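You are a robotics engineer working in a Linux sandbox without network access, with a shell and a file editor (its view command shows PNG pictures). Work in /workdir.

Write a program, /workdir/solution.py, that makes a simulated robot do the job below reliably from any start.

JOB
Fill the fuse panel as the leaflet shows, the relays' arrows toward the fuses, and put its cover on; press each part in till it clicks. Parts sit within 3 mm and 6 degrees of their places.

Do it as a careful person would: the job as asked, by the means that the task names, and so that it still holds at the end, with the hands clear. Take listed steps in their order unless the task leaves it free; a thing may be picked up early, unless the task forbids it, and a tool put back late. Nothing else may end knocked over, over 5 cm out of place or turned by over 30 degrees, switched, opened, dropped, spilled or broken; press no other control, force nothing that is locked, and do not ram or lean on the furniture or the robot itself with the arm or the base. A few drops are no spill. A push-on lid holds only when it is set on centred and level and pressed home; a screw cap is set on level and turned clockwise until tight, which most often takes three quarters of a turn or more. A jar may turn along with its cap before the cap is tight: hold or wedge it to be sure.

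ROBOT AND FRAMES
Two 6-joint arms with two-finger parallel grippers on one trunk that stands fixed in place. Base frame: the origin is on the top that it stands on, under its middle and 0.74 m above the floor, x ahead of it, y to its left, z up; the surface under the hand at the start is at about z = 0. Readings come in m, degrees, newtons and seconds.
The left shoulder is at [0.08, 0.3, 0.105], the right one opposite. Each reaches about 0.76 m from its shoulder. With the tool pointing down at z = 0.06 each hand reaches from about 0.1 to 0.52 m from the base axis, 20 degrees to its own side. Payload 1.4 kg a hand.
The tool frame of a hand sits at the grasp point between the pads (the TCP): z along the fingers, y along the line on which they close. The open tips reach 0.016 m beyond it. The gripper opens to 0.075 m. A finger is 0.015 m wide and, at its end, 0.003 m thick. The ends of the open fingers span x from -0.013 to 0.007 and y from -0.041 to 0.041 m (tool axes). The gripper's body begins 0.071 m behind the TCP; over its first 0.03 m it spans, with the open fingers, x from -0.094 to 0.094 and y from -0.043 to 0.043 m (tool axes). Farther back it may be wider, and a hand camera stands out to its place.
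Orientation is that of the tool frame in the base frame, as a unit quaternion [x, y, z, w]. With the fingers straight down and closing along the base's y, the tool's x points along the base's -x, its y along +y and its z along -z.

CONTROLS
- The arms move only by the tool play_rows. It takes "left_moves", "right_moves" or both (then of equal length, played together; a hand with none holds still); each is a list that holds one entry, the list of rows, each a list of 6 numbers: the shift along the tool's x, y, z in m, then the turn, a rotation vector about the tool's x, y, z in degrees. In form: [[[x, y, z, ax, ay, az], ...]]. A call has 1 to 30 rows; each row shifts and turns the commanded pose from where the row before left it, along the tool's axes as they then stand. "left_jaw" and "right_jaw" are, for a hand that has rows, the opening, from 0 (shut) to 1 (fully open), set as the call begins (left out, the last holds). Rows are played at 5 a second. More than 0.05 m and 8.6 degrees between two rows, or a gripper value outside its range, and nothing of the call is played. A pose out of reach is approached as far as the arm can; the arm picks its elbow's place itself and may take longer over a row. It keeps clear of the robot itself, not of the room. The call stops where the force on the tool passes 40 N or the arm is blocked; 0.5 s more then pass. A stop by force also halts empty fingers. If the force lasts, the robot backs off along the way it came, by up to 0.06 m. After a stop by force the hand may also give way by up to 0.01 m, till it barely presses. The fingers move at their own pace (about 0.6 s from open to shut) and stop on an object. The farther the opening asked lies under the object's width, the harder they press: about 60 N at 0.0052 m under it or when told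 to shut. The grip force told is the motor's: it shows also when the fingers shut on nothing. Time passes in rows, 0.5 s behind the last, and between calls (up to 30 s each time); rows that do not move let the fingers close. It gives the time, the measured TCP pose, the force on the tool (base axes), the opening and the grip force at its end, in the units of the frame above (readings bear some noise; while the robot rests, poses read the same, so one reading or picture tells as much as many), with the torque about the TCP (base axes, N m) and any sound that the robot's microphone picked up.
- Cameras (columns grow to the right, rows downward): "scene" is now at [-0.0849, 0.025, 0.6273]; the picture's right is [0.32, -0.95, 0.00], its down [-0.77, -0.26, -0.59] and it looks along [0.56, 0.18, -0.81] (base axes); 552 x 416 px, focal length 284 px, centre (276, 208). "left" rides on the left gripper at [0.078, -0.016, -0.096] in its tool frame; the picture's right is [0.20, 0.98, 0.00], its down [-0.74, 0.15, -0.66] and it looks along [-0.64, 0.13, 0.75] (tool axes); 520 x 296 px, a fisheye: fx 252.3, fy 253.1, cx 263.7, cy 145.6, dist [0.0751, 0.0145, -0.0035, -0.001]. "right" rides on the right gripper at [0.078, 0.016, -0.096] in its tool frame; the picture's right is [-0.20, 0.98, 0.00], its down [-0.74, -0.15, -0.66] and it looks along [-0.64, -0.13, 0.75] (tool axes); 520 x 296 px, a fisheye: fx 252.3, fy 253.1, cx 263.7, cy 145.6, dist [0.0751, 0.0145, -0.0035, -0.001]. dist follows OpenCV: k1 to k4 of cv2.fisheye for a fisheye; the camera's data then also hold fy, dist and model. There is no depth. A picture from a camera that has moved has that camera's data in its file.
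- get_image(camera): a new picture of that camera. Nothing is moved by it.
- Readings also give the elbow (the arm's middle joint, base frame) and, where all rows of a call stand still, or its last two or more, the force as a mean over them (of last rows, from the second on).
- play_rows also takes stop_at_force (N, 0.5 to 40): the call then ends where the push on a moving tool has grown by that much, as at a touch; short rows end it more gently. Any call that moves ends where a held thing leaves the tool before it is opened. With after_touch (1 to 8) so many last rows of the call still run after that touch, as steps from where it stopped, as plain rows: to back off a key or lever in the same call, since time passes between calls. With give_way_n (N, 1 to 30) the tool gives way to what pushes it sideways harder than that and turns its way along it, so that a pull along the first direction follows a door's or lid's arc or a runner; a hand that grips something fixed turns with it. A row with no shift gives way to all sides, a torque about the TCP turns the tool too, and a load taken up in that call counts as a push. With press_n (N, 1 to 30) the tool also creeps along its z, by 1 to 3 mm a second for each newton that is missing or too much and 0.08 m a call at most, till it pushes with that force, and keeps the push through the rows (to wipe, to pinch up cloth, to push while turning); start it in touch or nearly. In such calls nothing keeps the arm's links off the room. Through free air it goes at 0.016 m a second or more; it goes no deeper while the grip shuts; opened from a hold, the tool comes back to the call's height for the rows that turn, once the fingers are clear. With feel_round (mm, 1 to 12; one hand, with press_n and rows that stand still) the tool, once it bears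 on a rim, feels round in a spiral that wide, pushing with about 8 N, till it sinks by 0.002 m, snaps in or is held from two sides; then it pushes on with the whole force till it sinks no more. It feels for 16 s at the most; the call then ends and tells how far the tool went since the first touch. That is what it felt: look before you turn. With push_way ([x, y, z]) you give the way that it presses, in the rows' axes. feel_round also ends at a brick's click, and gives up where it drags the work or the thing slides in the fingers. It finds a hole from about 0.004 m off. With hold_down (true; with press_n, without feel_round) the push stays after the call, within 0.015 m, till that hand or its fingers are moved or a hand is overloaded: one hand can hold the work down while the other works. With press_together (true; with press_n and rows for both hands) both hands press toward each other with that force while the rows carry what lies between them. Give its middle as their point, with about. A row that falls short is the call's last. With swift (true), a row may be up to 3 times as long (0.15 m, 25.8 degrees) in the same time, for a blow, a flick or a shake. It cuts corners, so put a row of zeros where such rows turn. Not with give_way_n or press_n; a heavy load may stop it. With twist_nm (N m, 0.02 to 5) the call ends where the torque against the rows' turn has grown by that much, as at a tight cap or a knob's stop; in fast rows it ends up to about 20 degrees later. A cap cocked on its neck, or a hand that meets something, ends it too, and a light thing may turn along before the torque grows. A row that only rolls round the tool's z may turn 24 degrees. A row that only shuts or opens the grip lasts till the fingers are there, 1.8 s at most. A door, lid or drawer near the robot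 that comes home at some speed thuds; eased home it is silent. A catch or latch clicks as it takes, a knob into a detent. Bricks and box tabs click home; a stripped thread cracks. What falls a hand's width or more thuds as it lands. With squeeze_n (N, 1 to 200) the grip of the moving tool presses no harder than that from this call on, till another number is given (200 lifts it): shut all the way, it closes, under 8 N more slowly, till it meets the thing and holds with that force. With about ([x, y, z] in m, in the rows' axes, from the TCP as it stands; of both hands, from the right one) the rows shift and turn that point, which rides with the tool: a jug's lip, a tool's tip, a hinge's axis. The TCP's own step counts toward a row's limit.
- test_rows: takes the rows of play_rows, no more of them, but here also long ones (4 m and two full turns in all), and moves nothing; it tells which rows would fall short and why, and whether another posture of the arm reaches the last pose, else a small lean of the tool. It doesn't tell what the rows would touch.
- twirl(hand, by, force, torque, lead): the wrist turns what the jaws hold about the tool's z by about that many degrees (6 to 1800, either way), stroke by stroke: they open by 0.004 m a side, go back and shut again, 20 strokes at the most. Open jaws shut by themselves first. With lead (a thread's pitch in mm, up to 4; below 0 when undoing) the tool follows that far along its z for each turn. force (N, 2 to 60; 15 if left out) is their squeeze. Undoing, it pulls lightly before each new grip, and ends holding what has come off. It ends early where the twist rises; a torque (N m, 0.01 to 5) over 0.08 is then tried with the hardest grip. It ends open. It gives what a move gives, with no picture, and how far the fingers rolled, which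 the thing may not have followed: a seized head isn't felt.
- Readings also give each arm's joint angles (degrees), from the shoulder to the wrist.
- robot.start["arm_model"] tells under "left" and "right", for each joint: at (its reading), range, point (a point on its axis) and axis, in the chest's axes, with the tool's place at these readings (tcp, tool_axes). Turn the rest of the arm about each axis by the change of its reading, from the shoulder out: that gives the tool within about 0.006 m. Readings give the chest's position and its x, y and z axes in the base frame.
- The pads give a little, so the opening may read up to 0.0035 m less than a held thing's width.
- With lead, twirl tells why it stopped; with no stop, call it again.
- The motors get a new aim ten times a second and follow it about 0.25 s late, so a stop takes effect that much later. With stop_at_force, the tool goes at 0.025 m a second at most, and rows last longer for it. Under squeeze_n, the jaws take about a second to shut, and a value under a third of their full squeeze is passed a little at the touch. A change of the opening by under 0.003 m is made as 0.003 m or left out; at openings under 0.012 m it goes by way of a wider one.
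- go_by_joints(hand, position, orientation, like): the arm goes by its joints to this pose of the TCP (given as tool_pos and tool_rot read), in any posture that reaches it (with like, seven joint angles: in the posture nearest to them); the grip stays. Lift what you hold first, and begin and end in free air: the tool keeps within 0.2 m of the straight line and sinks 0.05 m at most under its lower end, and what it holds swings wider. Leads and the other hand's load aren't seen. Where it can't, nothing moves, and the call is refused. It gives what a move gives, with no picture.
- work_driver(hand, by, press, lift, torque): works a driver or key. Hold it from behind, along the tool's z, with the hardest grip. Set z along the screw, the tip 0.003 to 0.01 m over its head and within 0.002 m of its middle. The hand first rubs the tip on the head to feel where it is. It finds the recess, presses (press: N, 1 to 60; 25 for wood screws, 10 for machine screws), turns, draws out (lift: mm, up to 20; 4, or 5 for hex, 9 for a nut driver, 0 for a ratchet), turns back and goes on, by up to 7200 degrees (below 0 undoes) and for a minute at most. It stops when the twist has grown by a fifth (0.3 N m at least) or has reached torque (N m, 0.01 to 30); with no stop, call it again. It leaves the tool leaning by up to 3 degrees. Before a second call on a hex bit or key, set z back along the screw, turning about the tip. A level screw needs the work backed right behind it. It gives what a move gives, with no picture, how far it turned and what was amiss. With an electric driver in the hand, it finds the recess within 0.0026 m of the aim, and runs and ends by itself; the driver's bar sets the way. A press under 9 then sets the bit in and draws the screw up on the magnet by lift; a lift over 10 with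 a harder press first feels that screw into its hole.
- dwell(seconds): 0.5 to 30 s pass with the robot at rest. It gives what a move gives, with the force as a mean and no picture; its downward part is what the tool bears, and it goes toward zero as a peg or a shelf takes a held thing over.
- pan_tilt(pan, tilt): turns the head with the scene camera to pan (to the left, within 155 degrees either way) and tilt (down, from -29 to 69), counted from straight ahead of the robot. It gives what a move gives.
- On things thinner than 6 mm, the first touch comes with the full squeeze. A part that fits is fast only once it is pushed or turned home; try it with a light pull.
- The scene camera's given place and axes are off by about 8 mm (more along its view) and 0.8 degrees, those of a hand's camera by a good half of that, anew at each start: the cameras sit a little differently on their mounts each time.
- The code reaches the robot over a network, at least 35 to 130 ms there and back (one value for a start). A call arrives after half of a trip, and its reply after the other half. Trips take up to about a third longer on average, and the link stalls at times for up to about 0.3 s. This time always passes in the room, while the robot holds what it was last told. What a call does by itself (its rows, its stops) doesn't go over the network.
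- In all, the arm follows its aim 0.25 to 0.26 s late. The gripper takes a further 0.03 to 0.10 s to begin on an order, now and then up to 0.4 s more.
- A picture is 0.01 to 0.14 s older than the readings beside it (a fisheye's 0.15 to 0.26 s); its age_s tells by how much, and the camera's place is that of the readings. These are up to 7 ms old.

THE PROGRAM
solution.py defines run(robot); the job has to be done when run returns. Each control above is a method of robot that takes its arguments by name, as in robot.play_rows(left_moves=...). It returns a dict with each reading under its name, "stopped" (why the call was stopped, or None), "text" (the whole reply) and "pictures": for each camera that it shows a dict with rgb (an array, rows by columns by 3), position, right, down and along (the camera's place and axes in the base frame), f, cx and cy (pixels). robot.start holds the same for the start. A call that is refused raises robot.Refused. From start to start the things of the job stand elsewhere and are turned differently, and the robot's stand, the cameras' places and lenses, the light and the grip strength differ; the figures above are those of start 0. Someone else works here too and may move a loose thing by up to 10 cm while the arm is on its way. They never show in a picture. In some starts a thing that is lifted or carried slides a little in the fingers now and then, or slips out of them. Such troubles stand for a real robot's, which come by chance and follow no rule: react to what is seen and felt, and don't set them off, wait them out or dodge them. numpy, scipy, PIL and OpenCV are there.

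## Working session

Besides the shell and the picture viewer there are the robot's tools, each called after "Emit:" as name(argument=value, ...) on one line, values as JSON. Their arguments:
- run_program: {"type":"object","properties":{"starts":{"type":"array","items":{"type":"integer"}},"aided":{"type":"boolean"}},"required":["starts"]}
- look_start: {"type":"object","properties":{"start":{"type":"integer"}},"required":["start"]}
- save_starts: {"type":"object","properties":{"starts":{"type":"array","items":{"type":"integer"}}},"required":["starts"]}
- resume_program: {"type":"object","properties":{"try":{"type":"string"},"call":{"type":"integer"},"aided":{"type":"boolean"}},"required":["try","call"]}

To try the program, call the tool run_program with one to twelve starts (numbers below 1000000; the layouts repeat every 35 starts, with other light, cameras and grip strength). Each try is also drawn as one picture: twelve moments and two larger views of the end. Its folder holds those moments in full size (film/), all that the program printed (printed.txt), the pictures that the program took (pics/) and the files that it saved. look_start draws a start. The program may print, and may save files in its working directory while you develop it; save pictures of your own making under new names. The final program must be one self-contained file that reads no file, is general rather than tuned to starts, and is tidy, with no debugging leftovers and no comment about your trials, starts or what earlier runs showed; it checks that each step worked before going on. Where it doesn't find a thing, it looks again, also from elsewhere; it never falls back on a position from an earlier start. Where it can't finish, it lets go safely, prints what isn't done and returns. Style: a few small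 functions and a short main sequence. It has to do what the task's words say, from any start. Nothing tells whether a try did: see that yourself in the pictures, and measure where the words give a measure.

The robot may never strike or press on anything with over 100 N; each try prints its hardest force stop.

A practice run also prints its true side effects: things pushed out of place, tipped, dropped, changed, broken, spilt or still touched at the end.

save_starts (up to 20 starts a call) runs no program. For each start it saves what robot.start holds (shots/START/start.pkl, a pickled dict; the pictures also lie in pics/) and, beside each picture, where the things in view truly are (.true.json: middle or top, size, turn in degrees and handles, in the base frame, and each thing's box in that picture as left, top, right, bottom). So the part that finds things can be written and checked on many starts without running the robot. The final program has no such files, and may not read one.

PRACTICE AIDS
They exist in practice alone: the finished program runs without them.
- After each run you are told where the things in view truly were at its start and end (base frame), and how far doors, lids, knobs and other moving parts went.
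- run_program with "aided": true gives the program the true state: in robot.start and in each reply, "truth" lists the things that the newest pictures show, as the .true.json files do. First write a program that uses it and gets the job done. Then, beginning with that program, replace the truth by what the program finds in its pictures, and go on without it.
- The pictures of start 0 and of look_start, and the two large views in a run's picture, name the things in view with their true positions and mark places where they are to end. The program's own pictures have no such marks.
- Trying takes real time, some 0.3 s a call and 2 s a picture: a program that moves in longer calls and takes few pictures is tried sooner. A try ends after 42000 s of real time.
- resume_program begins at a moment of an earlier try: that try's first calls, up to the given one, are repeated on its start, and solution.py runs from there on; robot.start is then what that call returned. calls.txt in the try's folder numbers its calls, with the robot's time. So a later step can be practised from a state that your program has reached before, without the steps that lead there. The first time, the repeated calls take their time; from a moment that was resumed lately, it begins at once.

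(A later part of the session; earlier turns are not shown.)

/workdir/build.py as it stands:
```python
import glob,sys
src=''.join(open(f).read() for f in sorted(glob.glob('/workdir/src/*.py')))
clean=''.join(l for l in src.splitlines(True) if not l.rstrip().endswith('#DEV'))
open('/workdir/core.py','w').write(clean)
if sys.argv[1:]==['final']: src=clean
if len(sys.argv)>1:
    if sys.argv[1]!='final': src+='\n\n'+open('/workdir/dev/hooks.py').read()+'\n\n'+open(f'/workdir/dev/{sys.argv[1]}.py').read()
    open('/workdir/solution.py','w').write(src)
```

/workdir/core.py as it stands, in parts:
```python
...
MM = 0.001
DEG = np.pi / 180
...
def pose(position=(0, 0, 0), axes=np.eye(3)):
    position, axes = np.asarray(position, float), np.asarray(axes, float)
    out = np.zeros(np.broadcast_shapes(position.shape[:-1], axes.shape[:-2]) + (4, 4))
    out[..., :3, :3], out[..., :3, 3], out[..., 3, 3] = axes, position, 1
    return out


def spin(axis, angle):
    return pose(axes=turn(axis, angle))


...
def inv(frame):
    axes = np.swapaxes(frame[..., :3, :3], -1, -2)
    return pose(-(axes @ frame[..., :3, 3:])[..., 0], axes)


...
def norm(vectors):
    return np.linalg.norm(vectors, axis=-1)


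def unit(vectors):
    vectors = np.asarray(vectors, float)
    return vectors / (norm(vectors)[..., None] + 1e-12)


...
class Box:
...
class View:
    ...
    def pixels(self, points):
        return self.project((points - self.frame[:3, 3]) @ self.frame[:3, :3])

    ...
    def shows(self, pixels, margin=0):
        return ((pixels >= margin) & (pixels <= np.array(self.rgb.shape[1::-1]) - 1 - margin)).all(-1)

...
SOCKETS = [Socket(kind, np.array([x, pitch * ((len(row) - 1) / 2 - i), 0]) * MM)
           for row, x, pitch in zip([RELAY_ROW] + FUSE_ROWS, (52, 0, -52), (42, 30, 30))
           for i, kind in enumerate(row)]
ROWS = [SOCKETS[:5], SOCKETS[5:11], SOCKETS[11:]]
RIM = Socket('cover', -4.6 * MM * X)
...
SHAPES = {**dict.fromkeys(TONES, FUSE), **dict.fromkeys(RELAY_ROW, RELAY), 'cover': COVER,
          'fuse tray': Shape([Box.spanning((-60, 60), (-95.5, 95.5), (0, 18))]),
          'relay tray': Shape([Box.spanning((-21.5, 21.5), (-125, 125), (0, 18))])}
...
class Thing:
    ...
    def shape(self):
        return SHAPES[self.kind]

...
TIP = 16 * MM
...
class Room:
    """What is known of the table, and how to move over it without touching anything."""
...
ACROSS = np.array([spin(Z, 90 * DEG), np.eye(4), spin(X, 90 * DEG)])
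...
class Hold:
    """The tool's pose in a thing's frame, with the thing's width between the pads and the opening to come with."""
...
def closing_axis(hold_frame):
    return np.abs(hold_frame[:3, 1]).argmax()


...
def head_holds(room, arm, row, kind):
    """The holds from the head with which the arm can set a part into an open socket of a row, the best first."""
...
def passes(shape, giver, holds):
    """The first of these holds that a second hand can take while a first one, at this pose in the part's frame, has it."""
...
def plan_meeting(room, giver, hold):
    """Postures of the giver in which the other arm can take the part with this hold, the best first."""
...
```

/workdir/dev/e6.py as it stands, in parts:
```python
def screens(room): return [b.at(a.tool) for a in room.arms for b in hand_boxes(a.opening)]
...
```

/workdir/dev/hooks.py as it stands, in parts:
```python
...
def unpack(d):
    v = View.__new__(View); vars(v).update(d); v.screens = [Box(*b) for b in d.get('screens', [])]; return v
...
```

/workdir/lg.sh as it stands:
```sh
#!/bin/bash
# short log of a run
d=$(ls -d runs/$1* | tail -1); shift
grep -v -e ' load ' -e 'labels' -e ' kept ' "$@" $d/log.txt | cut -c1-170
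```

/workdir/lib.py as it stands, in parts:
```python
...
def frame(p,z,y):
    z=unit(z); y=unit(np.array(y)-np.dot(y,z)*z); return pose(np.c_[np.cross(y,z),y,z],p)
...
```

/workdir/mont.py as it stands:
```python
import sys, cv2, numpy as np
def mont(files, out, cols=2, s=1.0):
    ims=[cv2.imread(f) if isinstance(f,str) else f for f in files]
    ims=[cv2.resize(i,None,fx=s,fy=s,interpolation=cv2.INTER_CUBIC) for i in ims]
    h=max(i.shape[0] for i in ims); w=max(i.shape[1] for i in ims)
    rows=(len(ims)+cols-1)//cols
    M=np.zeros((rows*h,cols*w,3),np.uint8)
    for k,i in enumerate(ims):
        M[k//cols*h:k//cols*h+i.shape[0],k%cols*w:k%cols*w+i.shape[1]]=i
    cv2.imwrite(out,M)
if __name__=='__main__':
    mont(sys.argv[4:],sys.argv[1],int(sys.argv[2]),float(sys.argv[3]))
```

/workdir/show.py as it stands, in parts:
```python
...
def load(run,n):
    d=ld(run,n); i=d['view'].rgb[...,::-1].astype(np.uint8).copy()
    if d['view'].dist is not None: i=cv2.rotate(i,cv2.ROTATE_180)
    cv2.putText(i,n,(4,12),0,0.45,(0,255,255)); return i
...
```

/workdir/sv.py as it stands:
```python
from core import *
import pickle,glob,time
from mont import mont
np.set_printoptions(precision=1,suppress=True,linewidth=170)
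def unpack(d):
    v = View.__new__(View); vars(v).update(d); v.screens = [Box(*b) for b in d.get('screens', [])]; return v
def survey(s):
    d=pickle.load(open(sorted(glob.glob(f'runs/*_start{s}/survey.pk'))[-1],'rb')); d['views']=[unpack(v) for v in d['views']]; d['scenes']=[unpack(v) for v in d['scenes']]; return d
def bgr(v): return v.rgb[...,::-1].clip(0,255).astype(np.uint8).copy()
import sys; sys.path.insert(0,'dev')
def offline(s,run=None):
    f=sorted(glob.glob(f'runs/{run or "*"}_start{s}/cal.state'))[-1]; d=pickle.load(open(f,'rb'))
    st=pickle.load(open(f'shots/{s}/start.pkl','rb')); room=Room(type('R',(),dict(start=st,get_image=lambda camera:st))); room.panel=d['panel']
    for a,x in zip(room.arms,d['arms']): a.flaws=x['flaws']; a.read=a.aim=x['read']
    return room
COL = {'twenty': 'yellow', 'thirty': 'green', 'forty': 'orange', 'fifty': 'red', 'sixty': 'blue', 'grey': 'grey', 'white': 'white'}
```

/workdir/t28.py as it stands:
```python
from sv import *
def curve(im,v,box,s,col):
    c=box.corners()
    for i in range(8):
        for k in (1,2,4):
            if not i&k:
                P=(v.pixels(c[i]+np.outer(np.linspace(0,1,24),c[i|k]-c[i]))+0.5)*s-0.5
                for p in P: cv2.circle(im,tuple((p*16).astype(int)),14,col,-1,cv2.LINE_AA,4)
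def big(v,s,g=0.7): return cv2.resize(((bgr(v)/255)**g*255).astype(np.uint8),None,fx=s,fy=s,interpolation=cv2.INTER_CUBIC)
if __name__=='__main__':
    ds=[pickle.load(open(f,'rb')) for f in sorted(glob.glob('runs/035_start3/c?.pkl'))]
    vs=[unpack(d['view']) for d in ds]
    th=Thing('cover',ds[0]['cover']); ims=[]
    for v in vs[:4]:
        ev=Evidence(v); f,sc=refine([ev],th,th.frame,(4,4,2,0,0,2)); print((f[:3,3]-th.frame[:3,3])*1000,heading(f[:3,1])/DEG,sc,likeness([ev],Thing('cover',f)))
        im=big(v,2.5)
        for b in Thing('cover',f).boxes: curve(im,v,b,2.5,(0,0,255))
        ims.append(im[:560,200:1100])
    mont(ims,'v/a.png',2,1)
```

```bash
cd /workdir; f() { ./lg.sh $1 -e 'snap' -e 'gauge' -e ' home ' -e 'offered' -e '=== seated' -e refused -e ' print ' -e 'pressed True' -e 'stops so far: [0-9], the hardest at [0-9]* N$' | cut -c1-100 | sed 's/\.[0-9]\b//g'; }; f 038_start12 | grep -B3 -e TROUBLE -e stuck -e 'pop' -e 'False' | grep -v -e '^--' | head -90; echo; f 038_start9 | grep -B4 -A3 -e TROUBLE | grep -v -e '^--'
```

```text
[287] pre grey right 0 tilt 15 open 44 q 0
[291] down [1 1 0]
[311] TEXT play_rows  right hand out of reach, approached as far as the arm can: row 8 (row 8: the a
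[311] TROUBLE the right arm fell short 515
[1013] inspected red [439 343 4] [-1 0 0] 1.08 1685
[1018] pre red left 1 tilt 11 open 45 q 1.17
[1024] down [-0 1 0]
[1026] TROUBLE the left hand missed the red part 1700
[1031] inspected red [454 340 4] [-1 0 0] 1.38 1706
[1036] pre red left 1 tilt 12 open 45 q 1.15
[1042] down [0 1 -0]
[1044] TROUBLE the left hand missed the red part 1722
[1145] inspected red [471 344 4] [-1 0 0] 1.37 1884
[1150] pre red left 1 tilt 11 open 45 q 1.19
[1156] down [0 1 -0]
[1158] TROUBLE the left hand missed the red part 1902
[1403] pre green left 1 tilt 0 open 45 q 1.17
[1409] down [1 2 0]
[1415] TEXT play_rows row 5 (left hand): the held thing left the tool
[1415] TROUBLE the left arm was stopped: stopped in row 5 (left hand): the held thing left the tool;
[1505] rub 2 [-1 2 -15]
[1511] rub -2 [0 -1 -15]
[1517] rub 0 [0 0 -15]
[1518] stuck [0 0 -15]
[1540] rub 2 [0 3 -16]
[1550] rub -2 [-3 -1 -15]
[1560] rub 0 [-3 1 -14]
[1561] stuck [-3 1 -14]
[1580] rub 2 [1 2 -15]
[1587] rub -2 [-2 -1 -15]
[1594] rub 0 [0 1 -15]
[1595] stuck [0 1 -15]
[1621] down [0 0 -0]
[1642] insert left 14 axis 0
[1660] rub 0 [0 0 -6]
[1662] TROUBLE the left arm was stopped: stopped in row 5 (left hand): the force on the tool passed 
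[1981] down [0 -2 -1]
[2002] insert left 13 axis 0
[2018] rub 0 [-0 0 -8]
[2020] TROUBLE the left arm was stopped: stopped in row 8 (left hand): the force on the tool passed 
[2215] cover 8 [459 -223 54] 94.53
[2220] pre cover right 0 tilt 40 open 35 q 0.96
[2226] down [1 1 1]
[2232] TROUBLE the right arm was stopped: stopped in row 5 (right hand): the held thing left the too
[2290] LEAN right 3 [0 1 -1 -8 -1 0] [59 40 -31 -45 18 23]
[2291] LEAN right 3 [0 1 -1 -10 -1 0] [59 40 -31 -45 18 23]
[2292] LEAN right 3 [0 1 -1 -12 -1 0] [59 40 -31 -45 18 23]
[2295] caught [1 1 0] False [5 -7 -6 1 0 0]
[2299] pressed False 28 F 26 3682
[2302] resting [-0 0 0 -0 0 -0] [0 2 1 -0 -0 -1]
[2306] LEAN right 3 [-0 -2 -0 -1 1 0] [57 40 -31 -46 20 22]
[2307] LEAN right 3 [-0 -2 -0 -1 1 0] [57 39 -31 -46 20 23]
[2317] caught [-1 -1  0] False [-0 0 -8 -1 0 -0]

[535] inspected grey [158 44 14] [-1 0 0] 0.95 883
[540] pre grey left 1 tilt 0 open 44 q 0.81
[546] down [0 1 1]
[551] TEXT play_rows row 7 (left hand): the held thing left the tool
[551] TROUBLE the left arm was stopped: stopped in row 7 (left hand): the held thing left the tool; 
[559] inspected grey [81 -566 14] [-1 0 0] 0.93 922
[564] pre grey right 1 tilt 0 open 44 q 0.52
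[570] down [-0 1 1]
[582] laid [157 47 15]
[597] inspected None 986
[597] TROUBLE a part is not where it was 986
[612] inspected grey [155 46 13] [0 -1 0] 0.87 1014
[617] pre grey left 0 tilt 14 open 44 q 0
[622] down [0 0 1]
[1262] rub 0 [-0 0 -8]
[1272] inspected red [496 1 4] [-1 0 0] 1.15 2011
[1282] pre red left 1 tilt 11 open 45 q 1
[1288] down [1 -0 -1]
[1290] TROUBLE the left hand missed the red part 2046
[1299] inspected orange [469 -181 4] [-1 0 0] 1.19 2065
[1304] pre orange right 1 tilt 14 open 45 q 1.13
[1310] down [0 -0 -1]
[1410] laid [199 34 6]
[1420] inspected blue [196 32 4] [-1 0 0] 1.11 2247
[1425] pre blue left 1 tilt 0 open 45 q 1.12
[1431] down [1 0 0]
[1450] TROUBLE the right hand missed the blue part 2287
[1460] laid [170 100 4]
[1466] inspected blue [175 101 4] [-1 0 0] 1 2315
[1471] pre blue left 1 tilt 0 open 45 q 1.12
```

```bash
cd /workdir; d=runs/038_start12; grep -E "^\[(166[0-9]|167[0-9]|201[89]|202[0-9]|22[2-9][0-9]|23[0-9][0-9])\]" $d/log.txt | grep -v -e labels -e kept -e 'stops so far: [0-9], the hardest at [0-9]* N$' | cut -c1-250; grep -E "^\[(14[5-9][0-9]|150[0-9])\]" $d/log.txt | grep -v -e labels -e kept | cut -c1-130; rm -f v/a.png; python3 mont.py v/a.png 5 0.85 $d/s1018*.jpg $d/s1150*.jpg $d/s14[4-9]*.jpg $d/s152*.jpg runs/038_start0/s1590*.jpg runs/038_start0/s1885*.jpg runs/038_start9/s1282*.jpg runs/038_start9/s144*.jpg runs/038_start9/s0564*.jpg
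```

```text
[1660] rub 0.0 [0.1 0.3 -6.1]
[1662] TROUBLE the left arm was stopped: stopped in row 5 (left hand): the force on the tool passed its limit at 42 N (the readings are from after the stop); the commanded pose is now the measured one 2719.8
[1670] laid [103.3 100.7 21.5]
[1676] inspected yellow [101.4 97.5 4.5] [-1.0 0.0 0.0] 1.26 2738.8
[2018] rub 0.0 [-0.0 0.6 -8.6]
[2020] TROUBLE the left arm was stopped: stopped in row 8 (left hand): the force on the tool passed its limit at 44 N (the readings are from after the stop); the commanded pose is now the measured one 3288.1
[2028] laid [157.9 85.9 21.7]
[2220] pre cover right 0 tilt 40 open 35.0 q 0.96
[2226] down [1.6 1.8 1.2]
[2229] load [-0.1 0.3 -0.6 -0.0 0.2 0.2] 0.89
[2232] TROUBLE the right arm was stopped: stopped in row 5 (right hand): the held thing left the tool; the commanded pose is now the measured one 3596.5
[2262] cover 7 [479.1 -182.5 54.7] 98.63
[2268] pre cover right 0 tilt 39 open 35.0 q 0.88
[2274] down [3.1 0.8 0.5]
[2277] load [0.5 -0.4 -0.7 -0.3 -0.1 0.0] 0.83
[2280] LEAN right 15 [-0.2 -0.3 1.0 -3.2 -0.2 -0.6] [59.2 44.2 -46.5 -34.3 19.2 24.2]
[2282] LEAN right 2 [0.6 -1.8 0.8 -3.4 -1.2 0.8] [59.4 42.3 -35.5 -41.8 18.7 24.0]
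[2283] LEAN right 3 [0.7 -2.1 0.3 -4.9 -1.1 0.9] [59.6 41.9 -35.0 -42.4 18.2 24.1]
[2284] LEAN right 3 [0.8 -2.4 -1.0 -6.5 -0.8 0.8] [59.6 41.9 -35.1 -42.4 17.9 24.2]
[2285] LEAN right 3 [0.8 -2.7 -1.5 -7.9 0.8 0.8] [59.6 41.8 -35.0 -42.6 18.0 24.1]
[2286] LEAN right 3 [0.8 -2.8 -2.2 -9.1 1.1 0.9] [59.6 41.7 -34.7 -42.9 17.9 24.0]
[2288] LEAN right 2 [-0.2 -1.4 1.8 -4.7 0.3 0.7] [59.1 41.3 -33.1 -44.0 18.8 23.9]
[2289] LEAN right 3 [-0.1 -1.0 0.8 -6.3 -1.0 0.7] [58.9 40.5 -31.4 -45.6 18.9 23.9]
[2290] LEAN right 3 [0.3 1.0 -1.0 -8.4 -1.4 0.7] [59.1 40.7 -31.6 -45.4 18.8 23.9]
[2291] LEAN right 3 [0.5 1.2 -1.3 -10.4 -1.6 0.7] [59.2 40.7 -31.7 -45.5 18.6 23.9]
[2292] LEAN right 3 [0.7 1.5 -1.9 -12.2 -1.9 0.8] [59.2 40.7 -31.5 -45.7 18.6 23.8]
[2295] caught [1 1 0] False [5.1 -7.5 -6.8 1.6 0.2 0.4]
[2299] pressed False 28 F 26.3 3682.9
[2302] resting [-0.3 0.1 0.0 -0.0 0.0 -0.7] [0.2 2.5 1.0 -0.4 -0.1 -1.4]
[2306] LEAN right 3 [-0.5 -2.6 -0.8 -1.7 1.5 0.7] [57.5 40.1 -31.7 -46.7 20.4 22.9]
[2307] LEAN right 3 [-0.4 -2.9 -0.7 -1.7 1.1 0.6] [57.4 39.8 -31.9 -46.7 20.8 23.2]
[2317] caught [-1 -1  0] False [-0.1 0.3 -8.8 -1.4 0.5 -0.4]
[2319] pressed True 18 F 20.1 3708.7
[2322] home [-0.7 0.9 -7.0 -1.1 0.3 -0.4]
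[2325] === seated 18 cpu 438
[2325] END 18 3714.5 cpu 438
[1452] pre yellow right 1 tilt 0 open 45.2 q 1.1
[1457] down [1.0 -0.5 -0.3]
[1468] offered [-7.1 1.3 2.8 -0.0 2.7 -0.1] 1.03 lean 0 [291.9 -79.1 95.5]
[1481] insert left 14 axis 0
[1486] load [-0.2 -1.2 -1.2 0.0 0.0 0.0] 0.88
[1489] gauge [-12.8 2.0 -18.6] shift -0.1
[1496] rub 0.0 [-3.9 -2.9 -16.3]
[1505] rub 2.0 [-1.0 2.8 -15.8]
```

View /workdir/v/a.png

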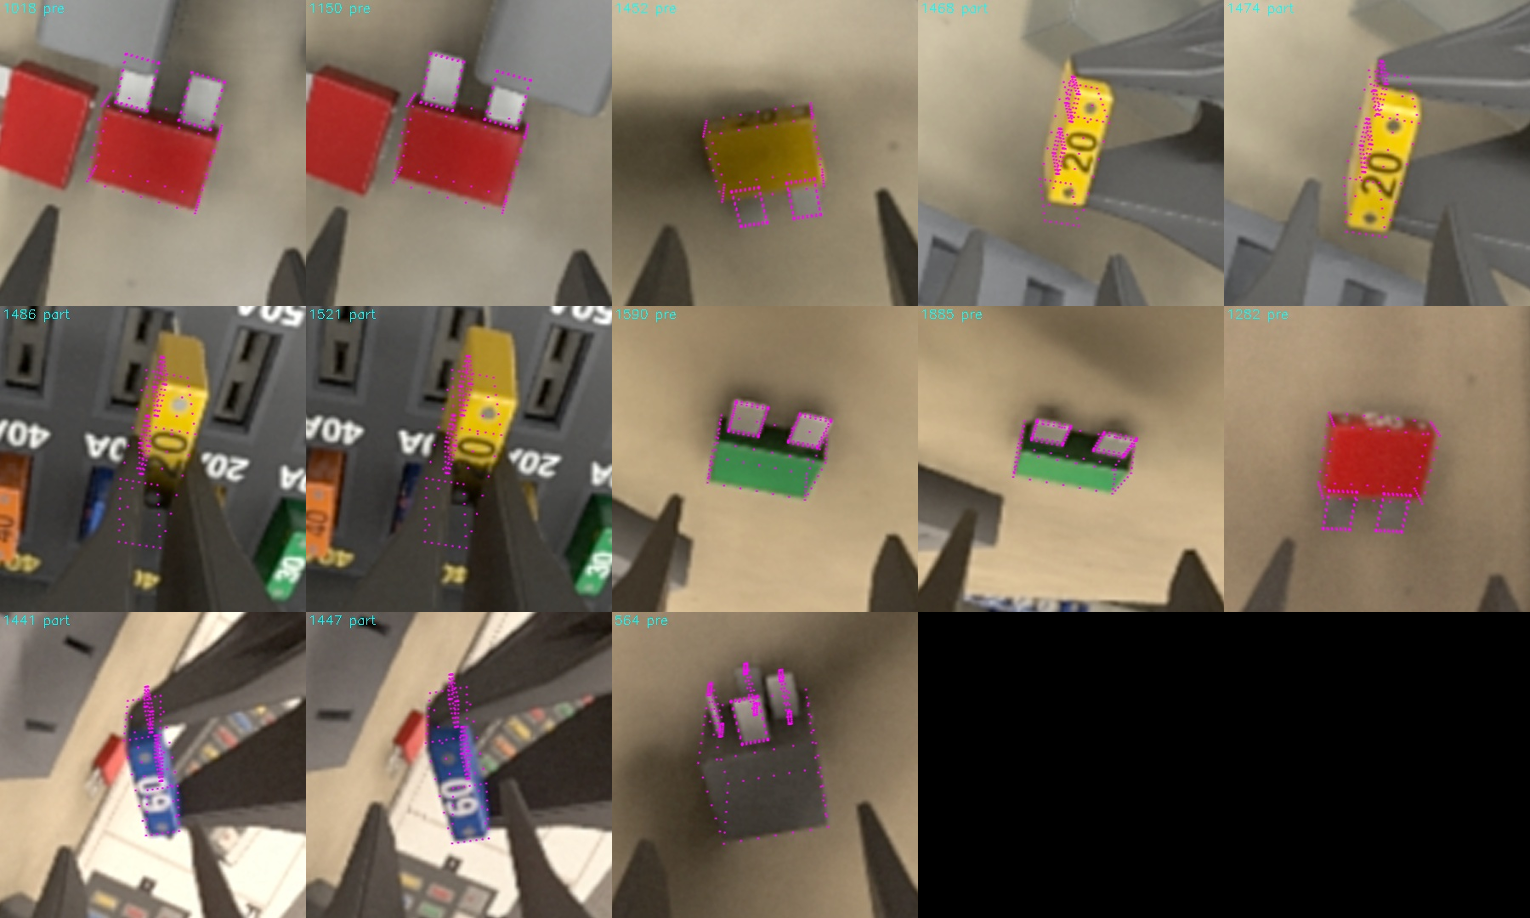

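```bash
cd /workdir; d=runs/038_start0; grep -E "^\[(159[0-4]|179[0-5]|181[4-8]|188[5-9]|1890|190[89]|191[0-5])\]" $d/log.txt | cut -c1-120; rm -f v/a.png; cat > t36.py <<'E'
from t28 import *
# views of the other hand at handovers: its screens hold the hand boxes
c=[]
for f in sorted(glob.glob('runs/038_start9/s*_part.pkl')+glob.glob('runs/038_start0/s*_part.pkl')):
    v=unpack(pickle.load(open(f,'rb'))['view']); n=(len(v.screens)-2)//2
    for k in (2,2+n):
        b=v.screens[k+1]; p=b.frame[:3,3]; dist=norm(p-v.frame[:3,3])
        if dist>0.08 and v.shows(v.pixels(p),45):
            ray=unit(p-v.frame[:3,3]); c.append((abs(ray@b.frame[:3,1])-dist,f,k))
c.sort(reverse=True); print(len(c)); ims=[]
for _,f,k in c[:12:2]:
    v=unpack(pickle.load(open(f,'rb'))['view']); s=3; im=big(v,s,0.5)
    for b in v.screens[k:k+2]: curve(im,v,b,s,(0,0,255))
    p=np.clip((v.pixels(v.screens[k+1].frame[:3,3])*s).astype(int),[250,250],[520*s-250,296*s-250]); ims.append(im[p[1]-250:p[1]+250,p[0]-250:p[0]+250])
mont(ims,'v/a.png',3,1)
E
python3 t36.py
```

```text
[1590] pre green left 1 tilt 30 open 45.2 q 1.06
[1594] down [5.3 -0.6 -3.7]
[1594] TROUBLE the left hand met something on its way to the green part 2605.8
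[1795] down [3.4 -1.6 -3.6]
[1795] TROUBLE the left hand met something on its way to the green part 2922.8
[1814] pre green left 1 tilt 30 open 45.2 q 1.03
[1818] down [4.2 -0.3 -2.8]
[1818] TROUBLE the left hand met something on its way to the green part 2960.8
[1885] pre green left 1 tilt 45 open 45.2 q 1.05
[1890] LEAN left 4 [-1.2 2.5 0.6 -2.8 0.9 0.2] [70.5 -15.7 62.1 -83.3 -24.1 -25.2]
[1890] down [3.9 -0.2 -6.0]
[1890] TROUBLE the left hand met something on its way to the green part 3064.7
[1908] pre green left 1 tilt 30 open 45.2 q 1.03
[1912] down [3.3 -0.1 0.2]
71
```

View /workdir/v/a.png

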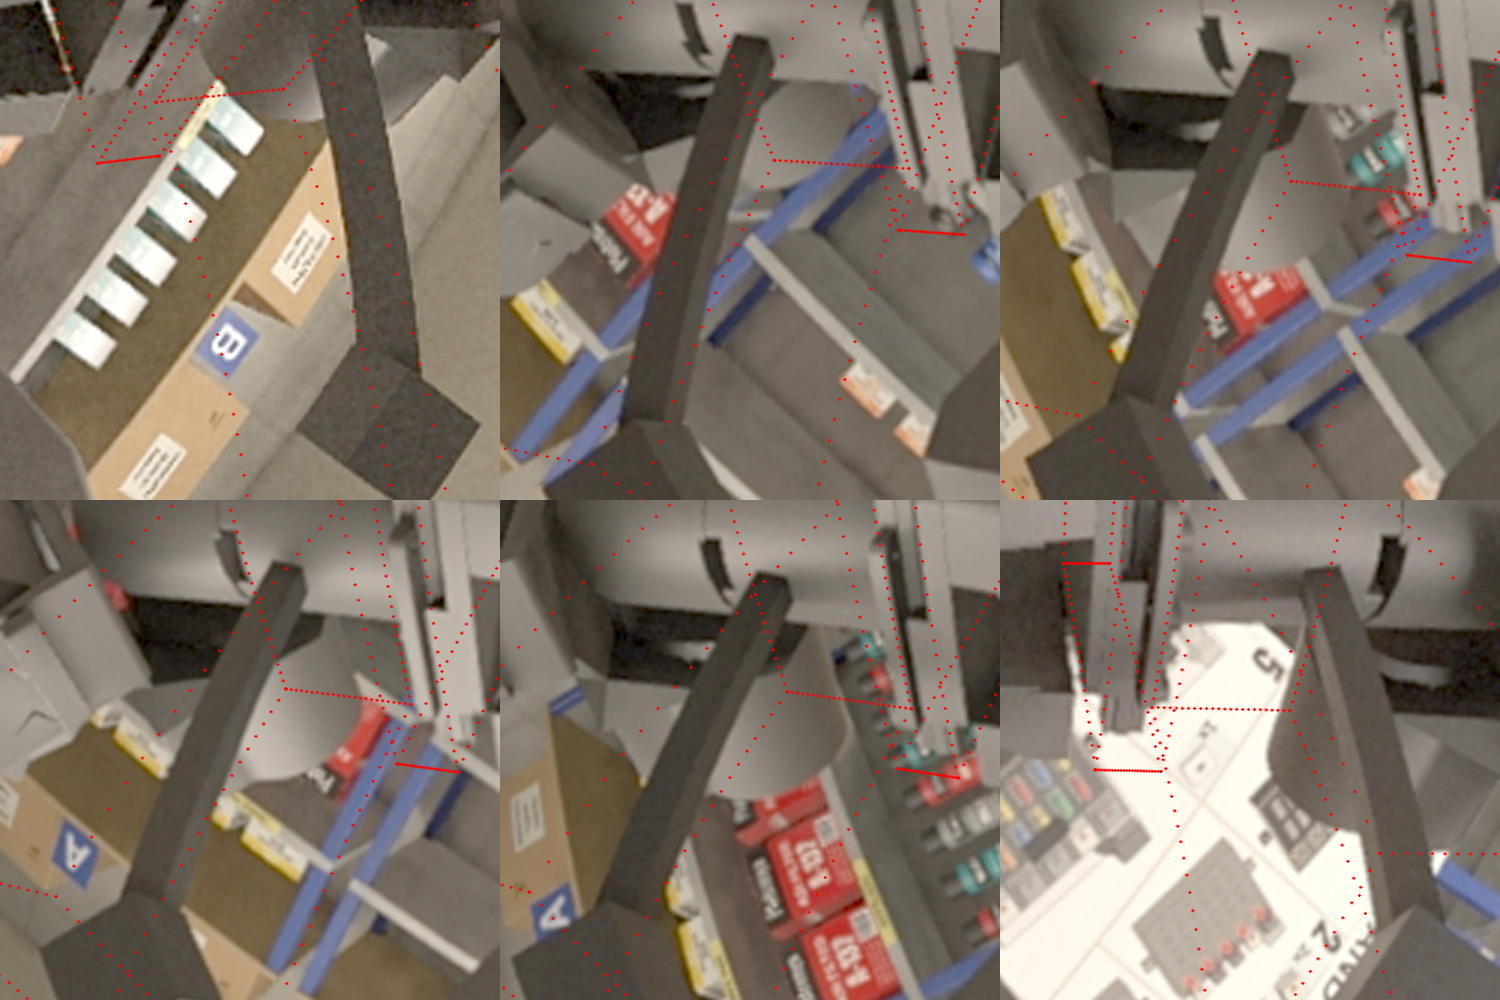

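```bash
cd /workdir; f() { ./lg.sh $1 -e 'snap' -e 'gauge' -e ' home ' -e '=== seated' -e refused -e 'pressed True' | cut -c1-100 | sed 's/\.[0-9]\b//g'; }; f 038_start7 | grep -v -e offered -e ' down ' | head -70;  f 038_start27 | grep -E '^\[(2[0-6]|4[23])' | head -24; python3 - <<'E'
import pickle
st=pickle.load(open('/workdir/shots/27/start.pkl','rb'))
print([j['range'] for j in st['arm_model']['right']['joints']] if 'joints' in st['arm_model']['right'] else st['arm_model']['right'])
E
```

```text
[11] panel 9.72 [344 -201 40]
[199] found cover red red orange orange yellow yellow yellow green green green blue blue white grey 
[206] inspected grey [211 -312 14] [-1 0 0] 0.87 317
[215] pre grey right 2 tilt 0 open 54 q 0.97
[228] laid [114 46 18]
[238] inspected grey [107 37 14] [-1 0 0] 0.86 372
[243] pre grey left 1 tilt 14 open 44 q 0.99
[260] head [-0 0 0 -0]
[273] print 0.27 grey
[282] LEAN left 9 [0 2 1 -3 -0 -0] [-78 -10 44 -42 5 34]
[282] laid [95 93 23]
[283] LEAN left 4 [0 2 1 -3 -0 -0] [-78 -10 44 -42 5 34]
[292] inspected grey [91 98 20] [0 -1 0] 0.89 495
[297] pre grey left 0 tilt 9 open 44 q 0.86
[321] print 0.37 grey
[322] LEAN right 3 [0 1 0 -2 -0 -0] [59 -28 60 -83 9 91]
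[334] insert right 0 axis 1
[351] rub 0 [-0 0 -6]
[362] inspected grey [153 -172 14] [-1 0 0] 0.91 619
[371] pre grey left 1 tilt 15 open 44 q 0.87
[388] print 0.37 grey
[397] LEAN left 8 [-0 1 1 -3 0 0] [-76 -2 36 -37 -17 -79]
[397] laid [110 55 21]
[398] LEAN left 4 [-1 1 2 -3 0 0] [-75 -2 36 -36 -17 -79]
[403] inspected grey [107 56 14] [0 1 0] 0.92 696
[408] pre grey left 0 tilt 0 open 44 q 0.83
[422] head [0 0 -0 -0]
[433] print 0.19 grey
[445] print 0.38 grey
[446] LEAN right 3 [-0 0 0 -3 1 1] [73 -14 52 -78 -23 89]
[458] insert right 2 axis 1
[473] rub 0 [-0 -0 -8]
[484] inspected white [135 -373 14] [-1 0 0] 0 835
[489] pre white right 2 tilt 11 open 54 q 0
[499] laid [96 66 19]
[516] inspected None 888
[516] TROUBLE a part is not where it was 888
[531] inspected white [180 -489 17] [-0 -1 0] 0.79 915
[536] pre white right 0 tilt 3 open 44 q 0.61
[544] TROUBLE the right hand missed the white part 941
[557] inspected None 960
[557] TROUBLE a part is not where it was 960
[569] inspected None 983
[569] TROUBLE a part is not where it was 983
[581] inspected None 1008
[581] TROUBLE a part is not where it was 1008
[593] inspected None 1031
[593] TROUBLE a part is not where it was 1031
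[597] inspected white [67 -622 14] [-1 0 0] 0.86 1038
[602] pre white right 1 tilt 0 open 44 q 0.89
[613] TEXT play_rows row 18 (right hand): the held thing left the tool
[613] TROUBLE the right arm was stopped: stopped in row 18 (right hand): the held thing left the too
[626] inspected grey [180 -489 14] [-0 -1 0] 0.86 1092
[631] pre grey right 0 tilt 1 open 44 q 0.69
[642] laid [118 39 19]
[651] inspected grey [110 31 14] [-1 0 0] 0.88 1141
[672] pre grey left 1 tilt 14 open 44 q 0
[690] print 0.36 grey
[700] LEAN left 9 [0 2 2 -4 -0 0] [-83 -13 47 -45 -2 -12]
[700] laid [85 94 25]
[701] LEAN left 4 [-0 2 2 -4 -0 0] [-83 -13 47 -45 -1 -12]
[702] GAVE UP a part would not go into its place
[702] END 2 1228 cpu 235
[204] pre white right 0 tilt 0 open 44 q 0.65
[210] down [0 1 1]
[220] print -0.17 white
[220] offered [1 2 2 0 1 -179] 1.11 lean 10 [284 87 118]
[231] insert left 4 axis 1
[248] rub 0 [-1 0 -7]
[263] inspected grey [-41 -256 14] [-1 0 0] 0.86 433
[263] TROUBLE no hand can get at the grey part 433
[267] inspected grey [219 -344 14] [-1 0 0] 0.86 441
[424] inspected grey [-44 -262 13] [-1 -0 -0] 0.76 689
[429] pre grey right 1 tilt 44 open 44 q 0.87
[434] LEAN right 8 [0 2 2 -3 1 -0] [140 23 32 -11 5 -5]
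[434] down [2 -0 -12]
[434] TROUBLE the right hand met something on its way to the grey part 708
[435] TEXT play_rows  right hand out of reach, approached as far as the arm can: row 6 (row 6: joint
[436] TEXT play_rows  right hand out of reach, approached as far as the arm can: row 1 (row 1: joint
{'at': [0.54, 25.86, 0.0, 73.7, 81.77, 89.4, 0.68], 'range': [[-148.0, 173.0], [-88.0, 118.0], [0.0, 0.0], [2.0, 175.0], [-88.0, 88.0], [2.0, 178.0], [-118.0, 118.0]], 'point': [[0.06, -0.3, -0.0409], [0.08, -0.2998, 0.0], [0.08, -0.2998, 0.0], [0.1951, -0.2987, 0.2376], [0.4467, -0.2963, 0.2561], [0.4845, -0.296, 0.1812], [0.4442, -0.296, 0.1468]], 'axis': [[0.0, 0.0, 1.0], [-0.0095, 1.0, 0.0], [0.0, 0.0, 0.0], [-0.0095, 1.0, 0.0], [-0.0095, 1.0, 0.0], [-0.9997, -0.0095, 0.0232], [-0.0233, 0.0103, -0.9997]], 'slides': [False, False, False, False, False, False, False], 'tcp': [0.3971, -0.2945, 0.0169], 'tool_axes': [[-0.9997, 0.0024, 0.0234], [0.0027, 0.9999, 0.0102], [-0.0233, 0.0103, -0.9997]]}
```

```bash
cd /workdir; rm -f v/a.png; python3 mont.py v/b.png 5 0.85 runs/038_start7/s*_pre.jpg; python3 mont.py v/c.png 3 0.92 runs/038_start7/film/11*.png runs/038_start27/film/11*.png runs/038_start27/s04*_pre.jpg;  python3 -c "
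from mont import *
a,b=cv2.imread('v/b.png'),cv2.imread('v/c.png'); w=max(a.shape[1],b.shape[1])
cv2.imwrite('v/a.png',np.vstack([np.pad(i,((0,0),(0,w-i.shape[1]),(0,0))) for i in (a,b)]))"
```

```text
(no output)
```

View /workdir/v/a.png

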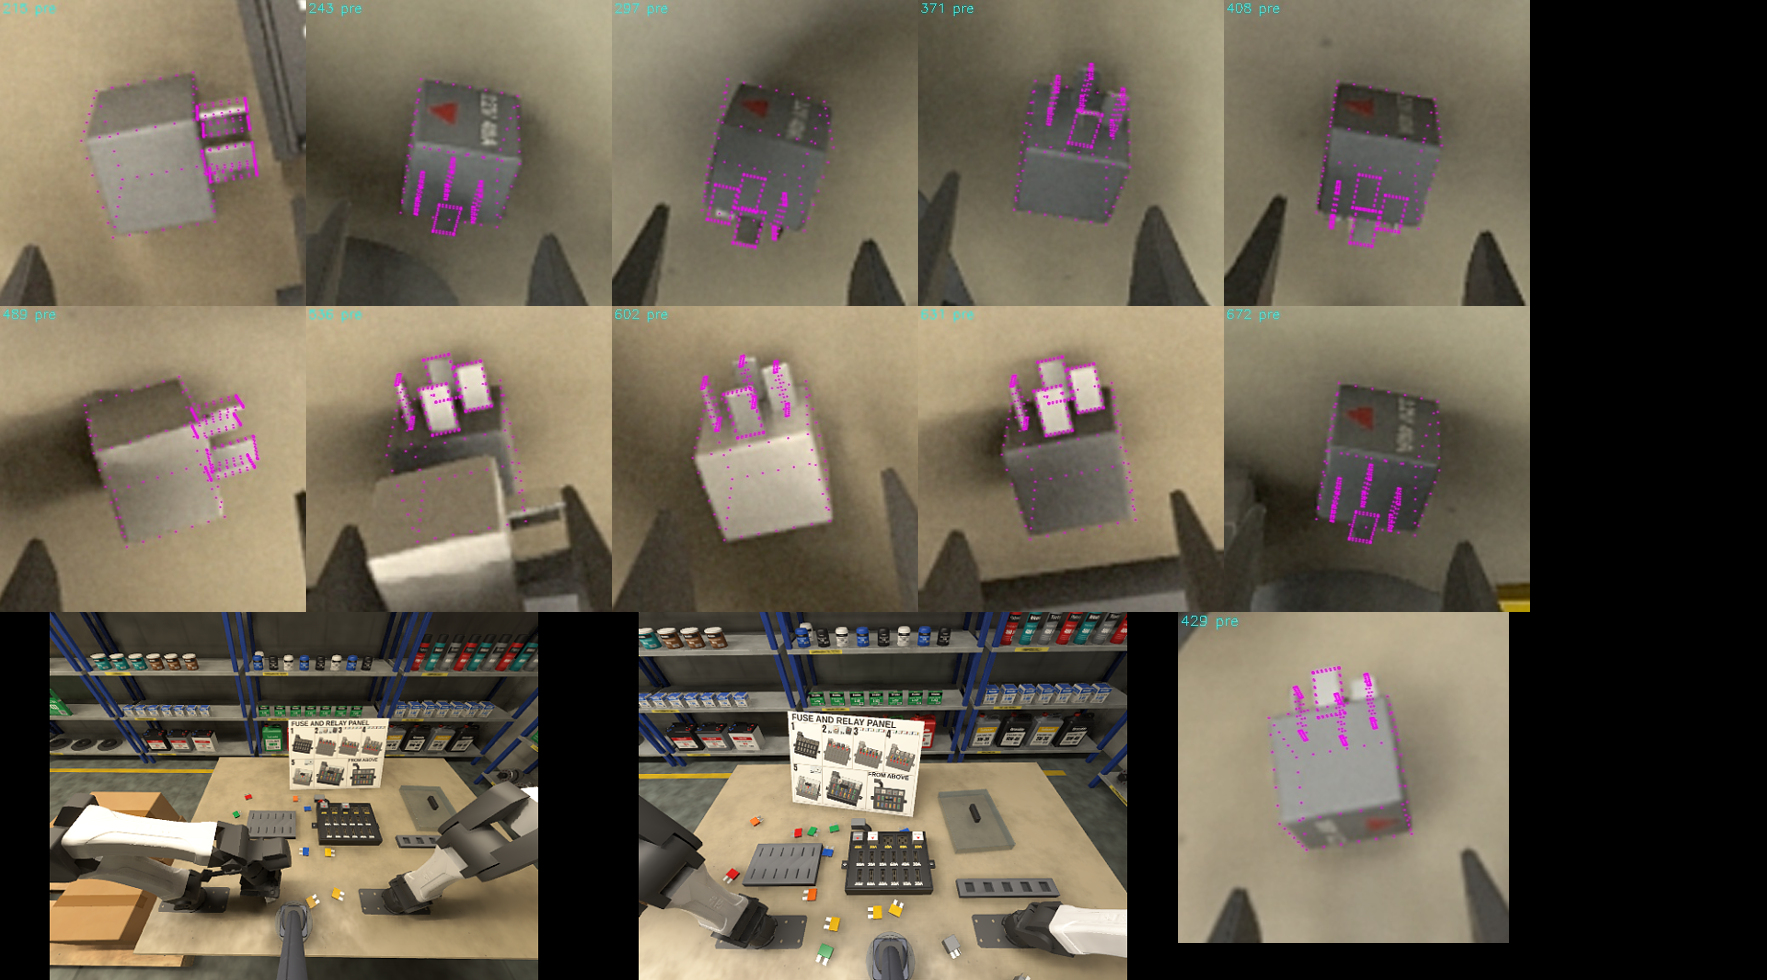

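```bash
cd /workdir; cat >> sv.py <<'E'
def load(path):
    d=pickle.load(open(path,'rb')); s=int(path.split('start')[1].split('/')[0])%35
    st=pickle.load(open(f'shots/{s}/start.pkl','rb')); room=Room(type('R',(),dict(start=st,get_image=lambda camera:st))); room.panel=d['panel']
    for a,x in zip(room.arms,d['arms']):
        a.flaws=x['flaws']; a.read=a.aim=np.array([75*a.side,-8,-5,-25,0,0])*DEG; a.sightings=x['sightings']; a.home,a.home_spot=x['home'],x['home_spot']
    room.furniture=[Box(*b) for b in d['furniture']]; room.table=d['table']; room.loose=[Thing(*t) for t in d['loose']]
    room.seated={(SOCKETS+[RIM])[k]:Thing(*t) for k,t in d['seated'].items()}
    return room
E
python3 - <<'E'
import pickle
st=pickle.load(open('/workdir/shots/27/start.pkl','rb'))
print(st['arm_model']['left']['range'])
E
python3 build.py; cat > t37.py <<'E'
from sv import *
room=load('runs/038_start7/k.state'); giver,taker=room.arms
for kind in ('grey','red'):
  row=ROWS[kind=='red']; holds=head_holds(room,taker,row,kind); shape=SHAPES[kind]
  print(kind,[(SOCKETS.index(h.socket),int(closing_axis(h.frame)),round(h.cost,1)) for h in holds[:8]])
  for gflip in (0,180):
    for glean in (-30,-15,0,15,30):
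        g=pose(1.2*shape.half[2]*Z)@ACROSS[1]@spin(Y,(90+glean)*DEG)@spin(Z,gflip*DEG)@pose(3*MM*Z)@pose(-TIP*Z)
        giver.load=Thing(kind,inv(g)); out=[]
        for flip in (0,180):
          for lean in (-20,-10,0,10,20):
            f=pose((9-abs(lean)/15)*MM*Z)@ACROSS[0]@spin(Y,lean*DEG)@spin(Z,flip*DEG)@pose(-TIP*Z); h=Hold(f,2*shape.half[0],2*shape.half[0]+16*MM)
            out.append('%3d'%len(plan_meeting(room,giver,h)) if passes(shape,g,[h]) else '  -')
        print(' cam to','head ' if g[2,0]<0 else 'blade','giver z.z %.2f'%g[2,2],*out)
E
time python3 t37.py
```

```text
[[-148.0, 173.0], [-88.0, 118.0], [0.0, 0.0], [2.0, 175.0], [-88.0, 88.0], [2.0, 178.0], [-118.0, 118.0]]
grey [(3, 0, np.float64(0.1)), (2, 0, np.float64(0.1)), (3, 0, np.float64(0.2)), (0, 1, np.float64(0.2)), (2, 0, np.float64(0.2)), (2, 0, np.float64(0.2)), (2, 1, np.float64(0.2)), (3, 0, np.float64(0.2))]
 cam to head  giver z.z 0.50   -   -   -   -   -   -   -   -   -   -
 cam to head  giver z.z 0.26  35  58   -   -   -   -   -   -  53  47
 cam to head  giver z.z 0.00  37  53  76  89 110  20  22  32  50  51
 cam to head  giver z.z -0.26  28  38  55  89  96  16  17  21  31  22
 cam to head  giver z.z -0.50  16  24  35  58  96   3   9  11   8   9
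 cam to blade giver z.z 0.50   -   -   -   -   -   -   -   -   -   -
 cam to blade giver z.z 0.26   -   -   -   -   -   -   -   -   -   -
 cam to blade giver z.z 0.00   -   -   -   -   -   -   -   -   -   -
 cam to blade giver z.z -0.26   - 104   -   -   -   -   -   -  29   -
 cam to blade giver z.z -0.50  83  80  84   -   -   -   -  23  15  10
red [(5, 1, np.float64(0.2)), (5, 1, np.float64(0.2)), (5, 0, np.float64(0.2)), (5, 0, np.float64(0.2)), (5, 1, np.float64(0.2)), (5, 1, np.float64(0.2)), (5, 0, np.float64(0.3)), (5, 0, np.float64(0.3))]
 cam to head  giver z.z 0.50   -   -   -   -   -   -   -   -   -   -
 cam to head  giver z.z 0.26  42  41  91   -   -   -   -  52  49  51
 cam to head  giver z.z 0.00  36  54  93  93   -   -  23  35  46  37
 cam to head  giver z.z -0.26  30  26  51  85  92  14  16  19  19  23
 cam to head  giver z.z -0.50  20  26  32  57  85   8   5  13   5   8
 cam to blade giver z.z 0.50   -   -   -   -   -   -   -   -   -   -
 cam to blade giver z.z 0.26   -   -   -   -   -   -   -   -   -   -
 cam to blade giver z.z 0.00   -   -   -   -   -   -   -   -   -   -
 cam to blade giver z.z -0.26 110  92   -   -   -   -   -   -  35  30
 cam to blade giver z.z -0.50  90  90  83   -   -   -   -  18  21  10
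real	0m13.260s
user	0m12.767s
sys	0m0.318s
```

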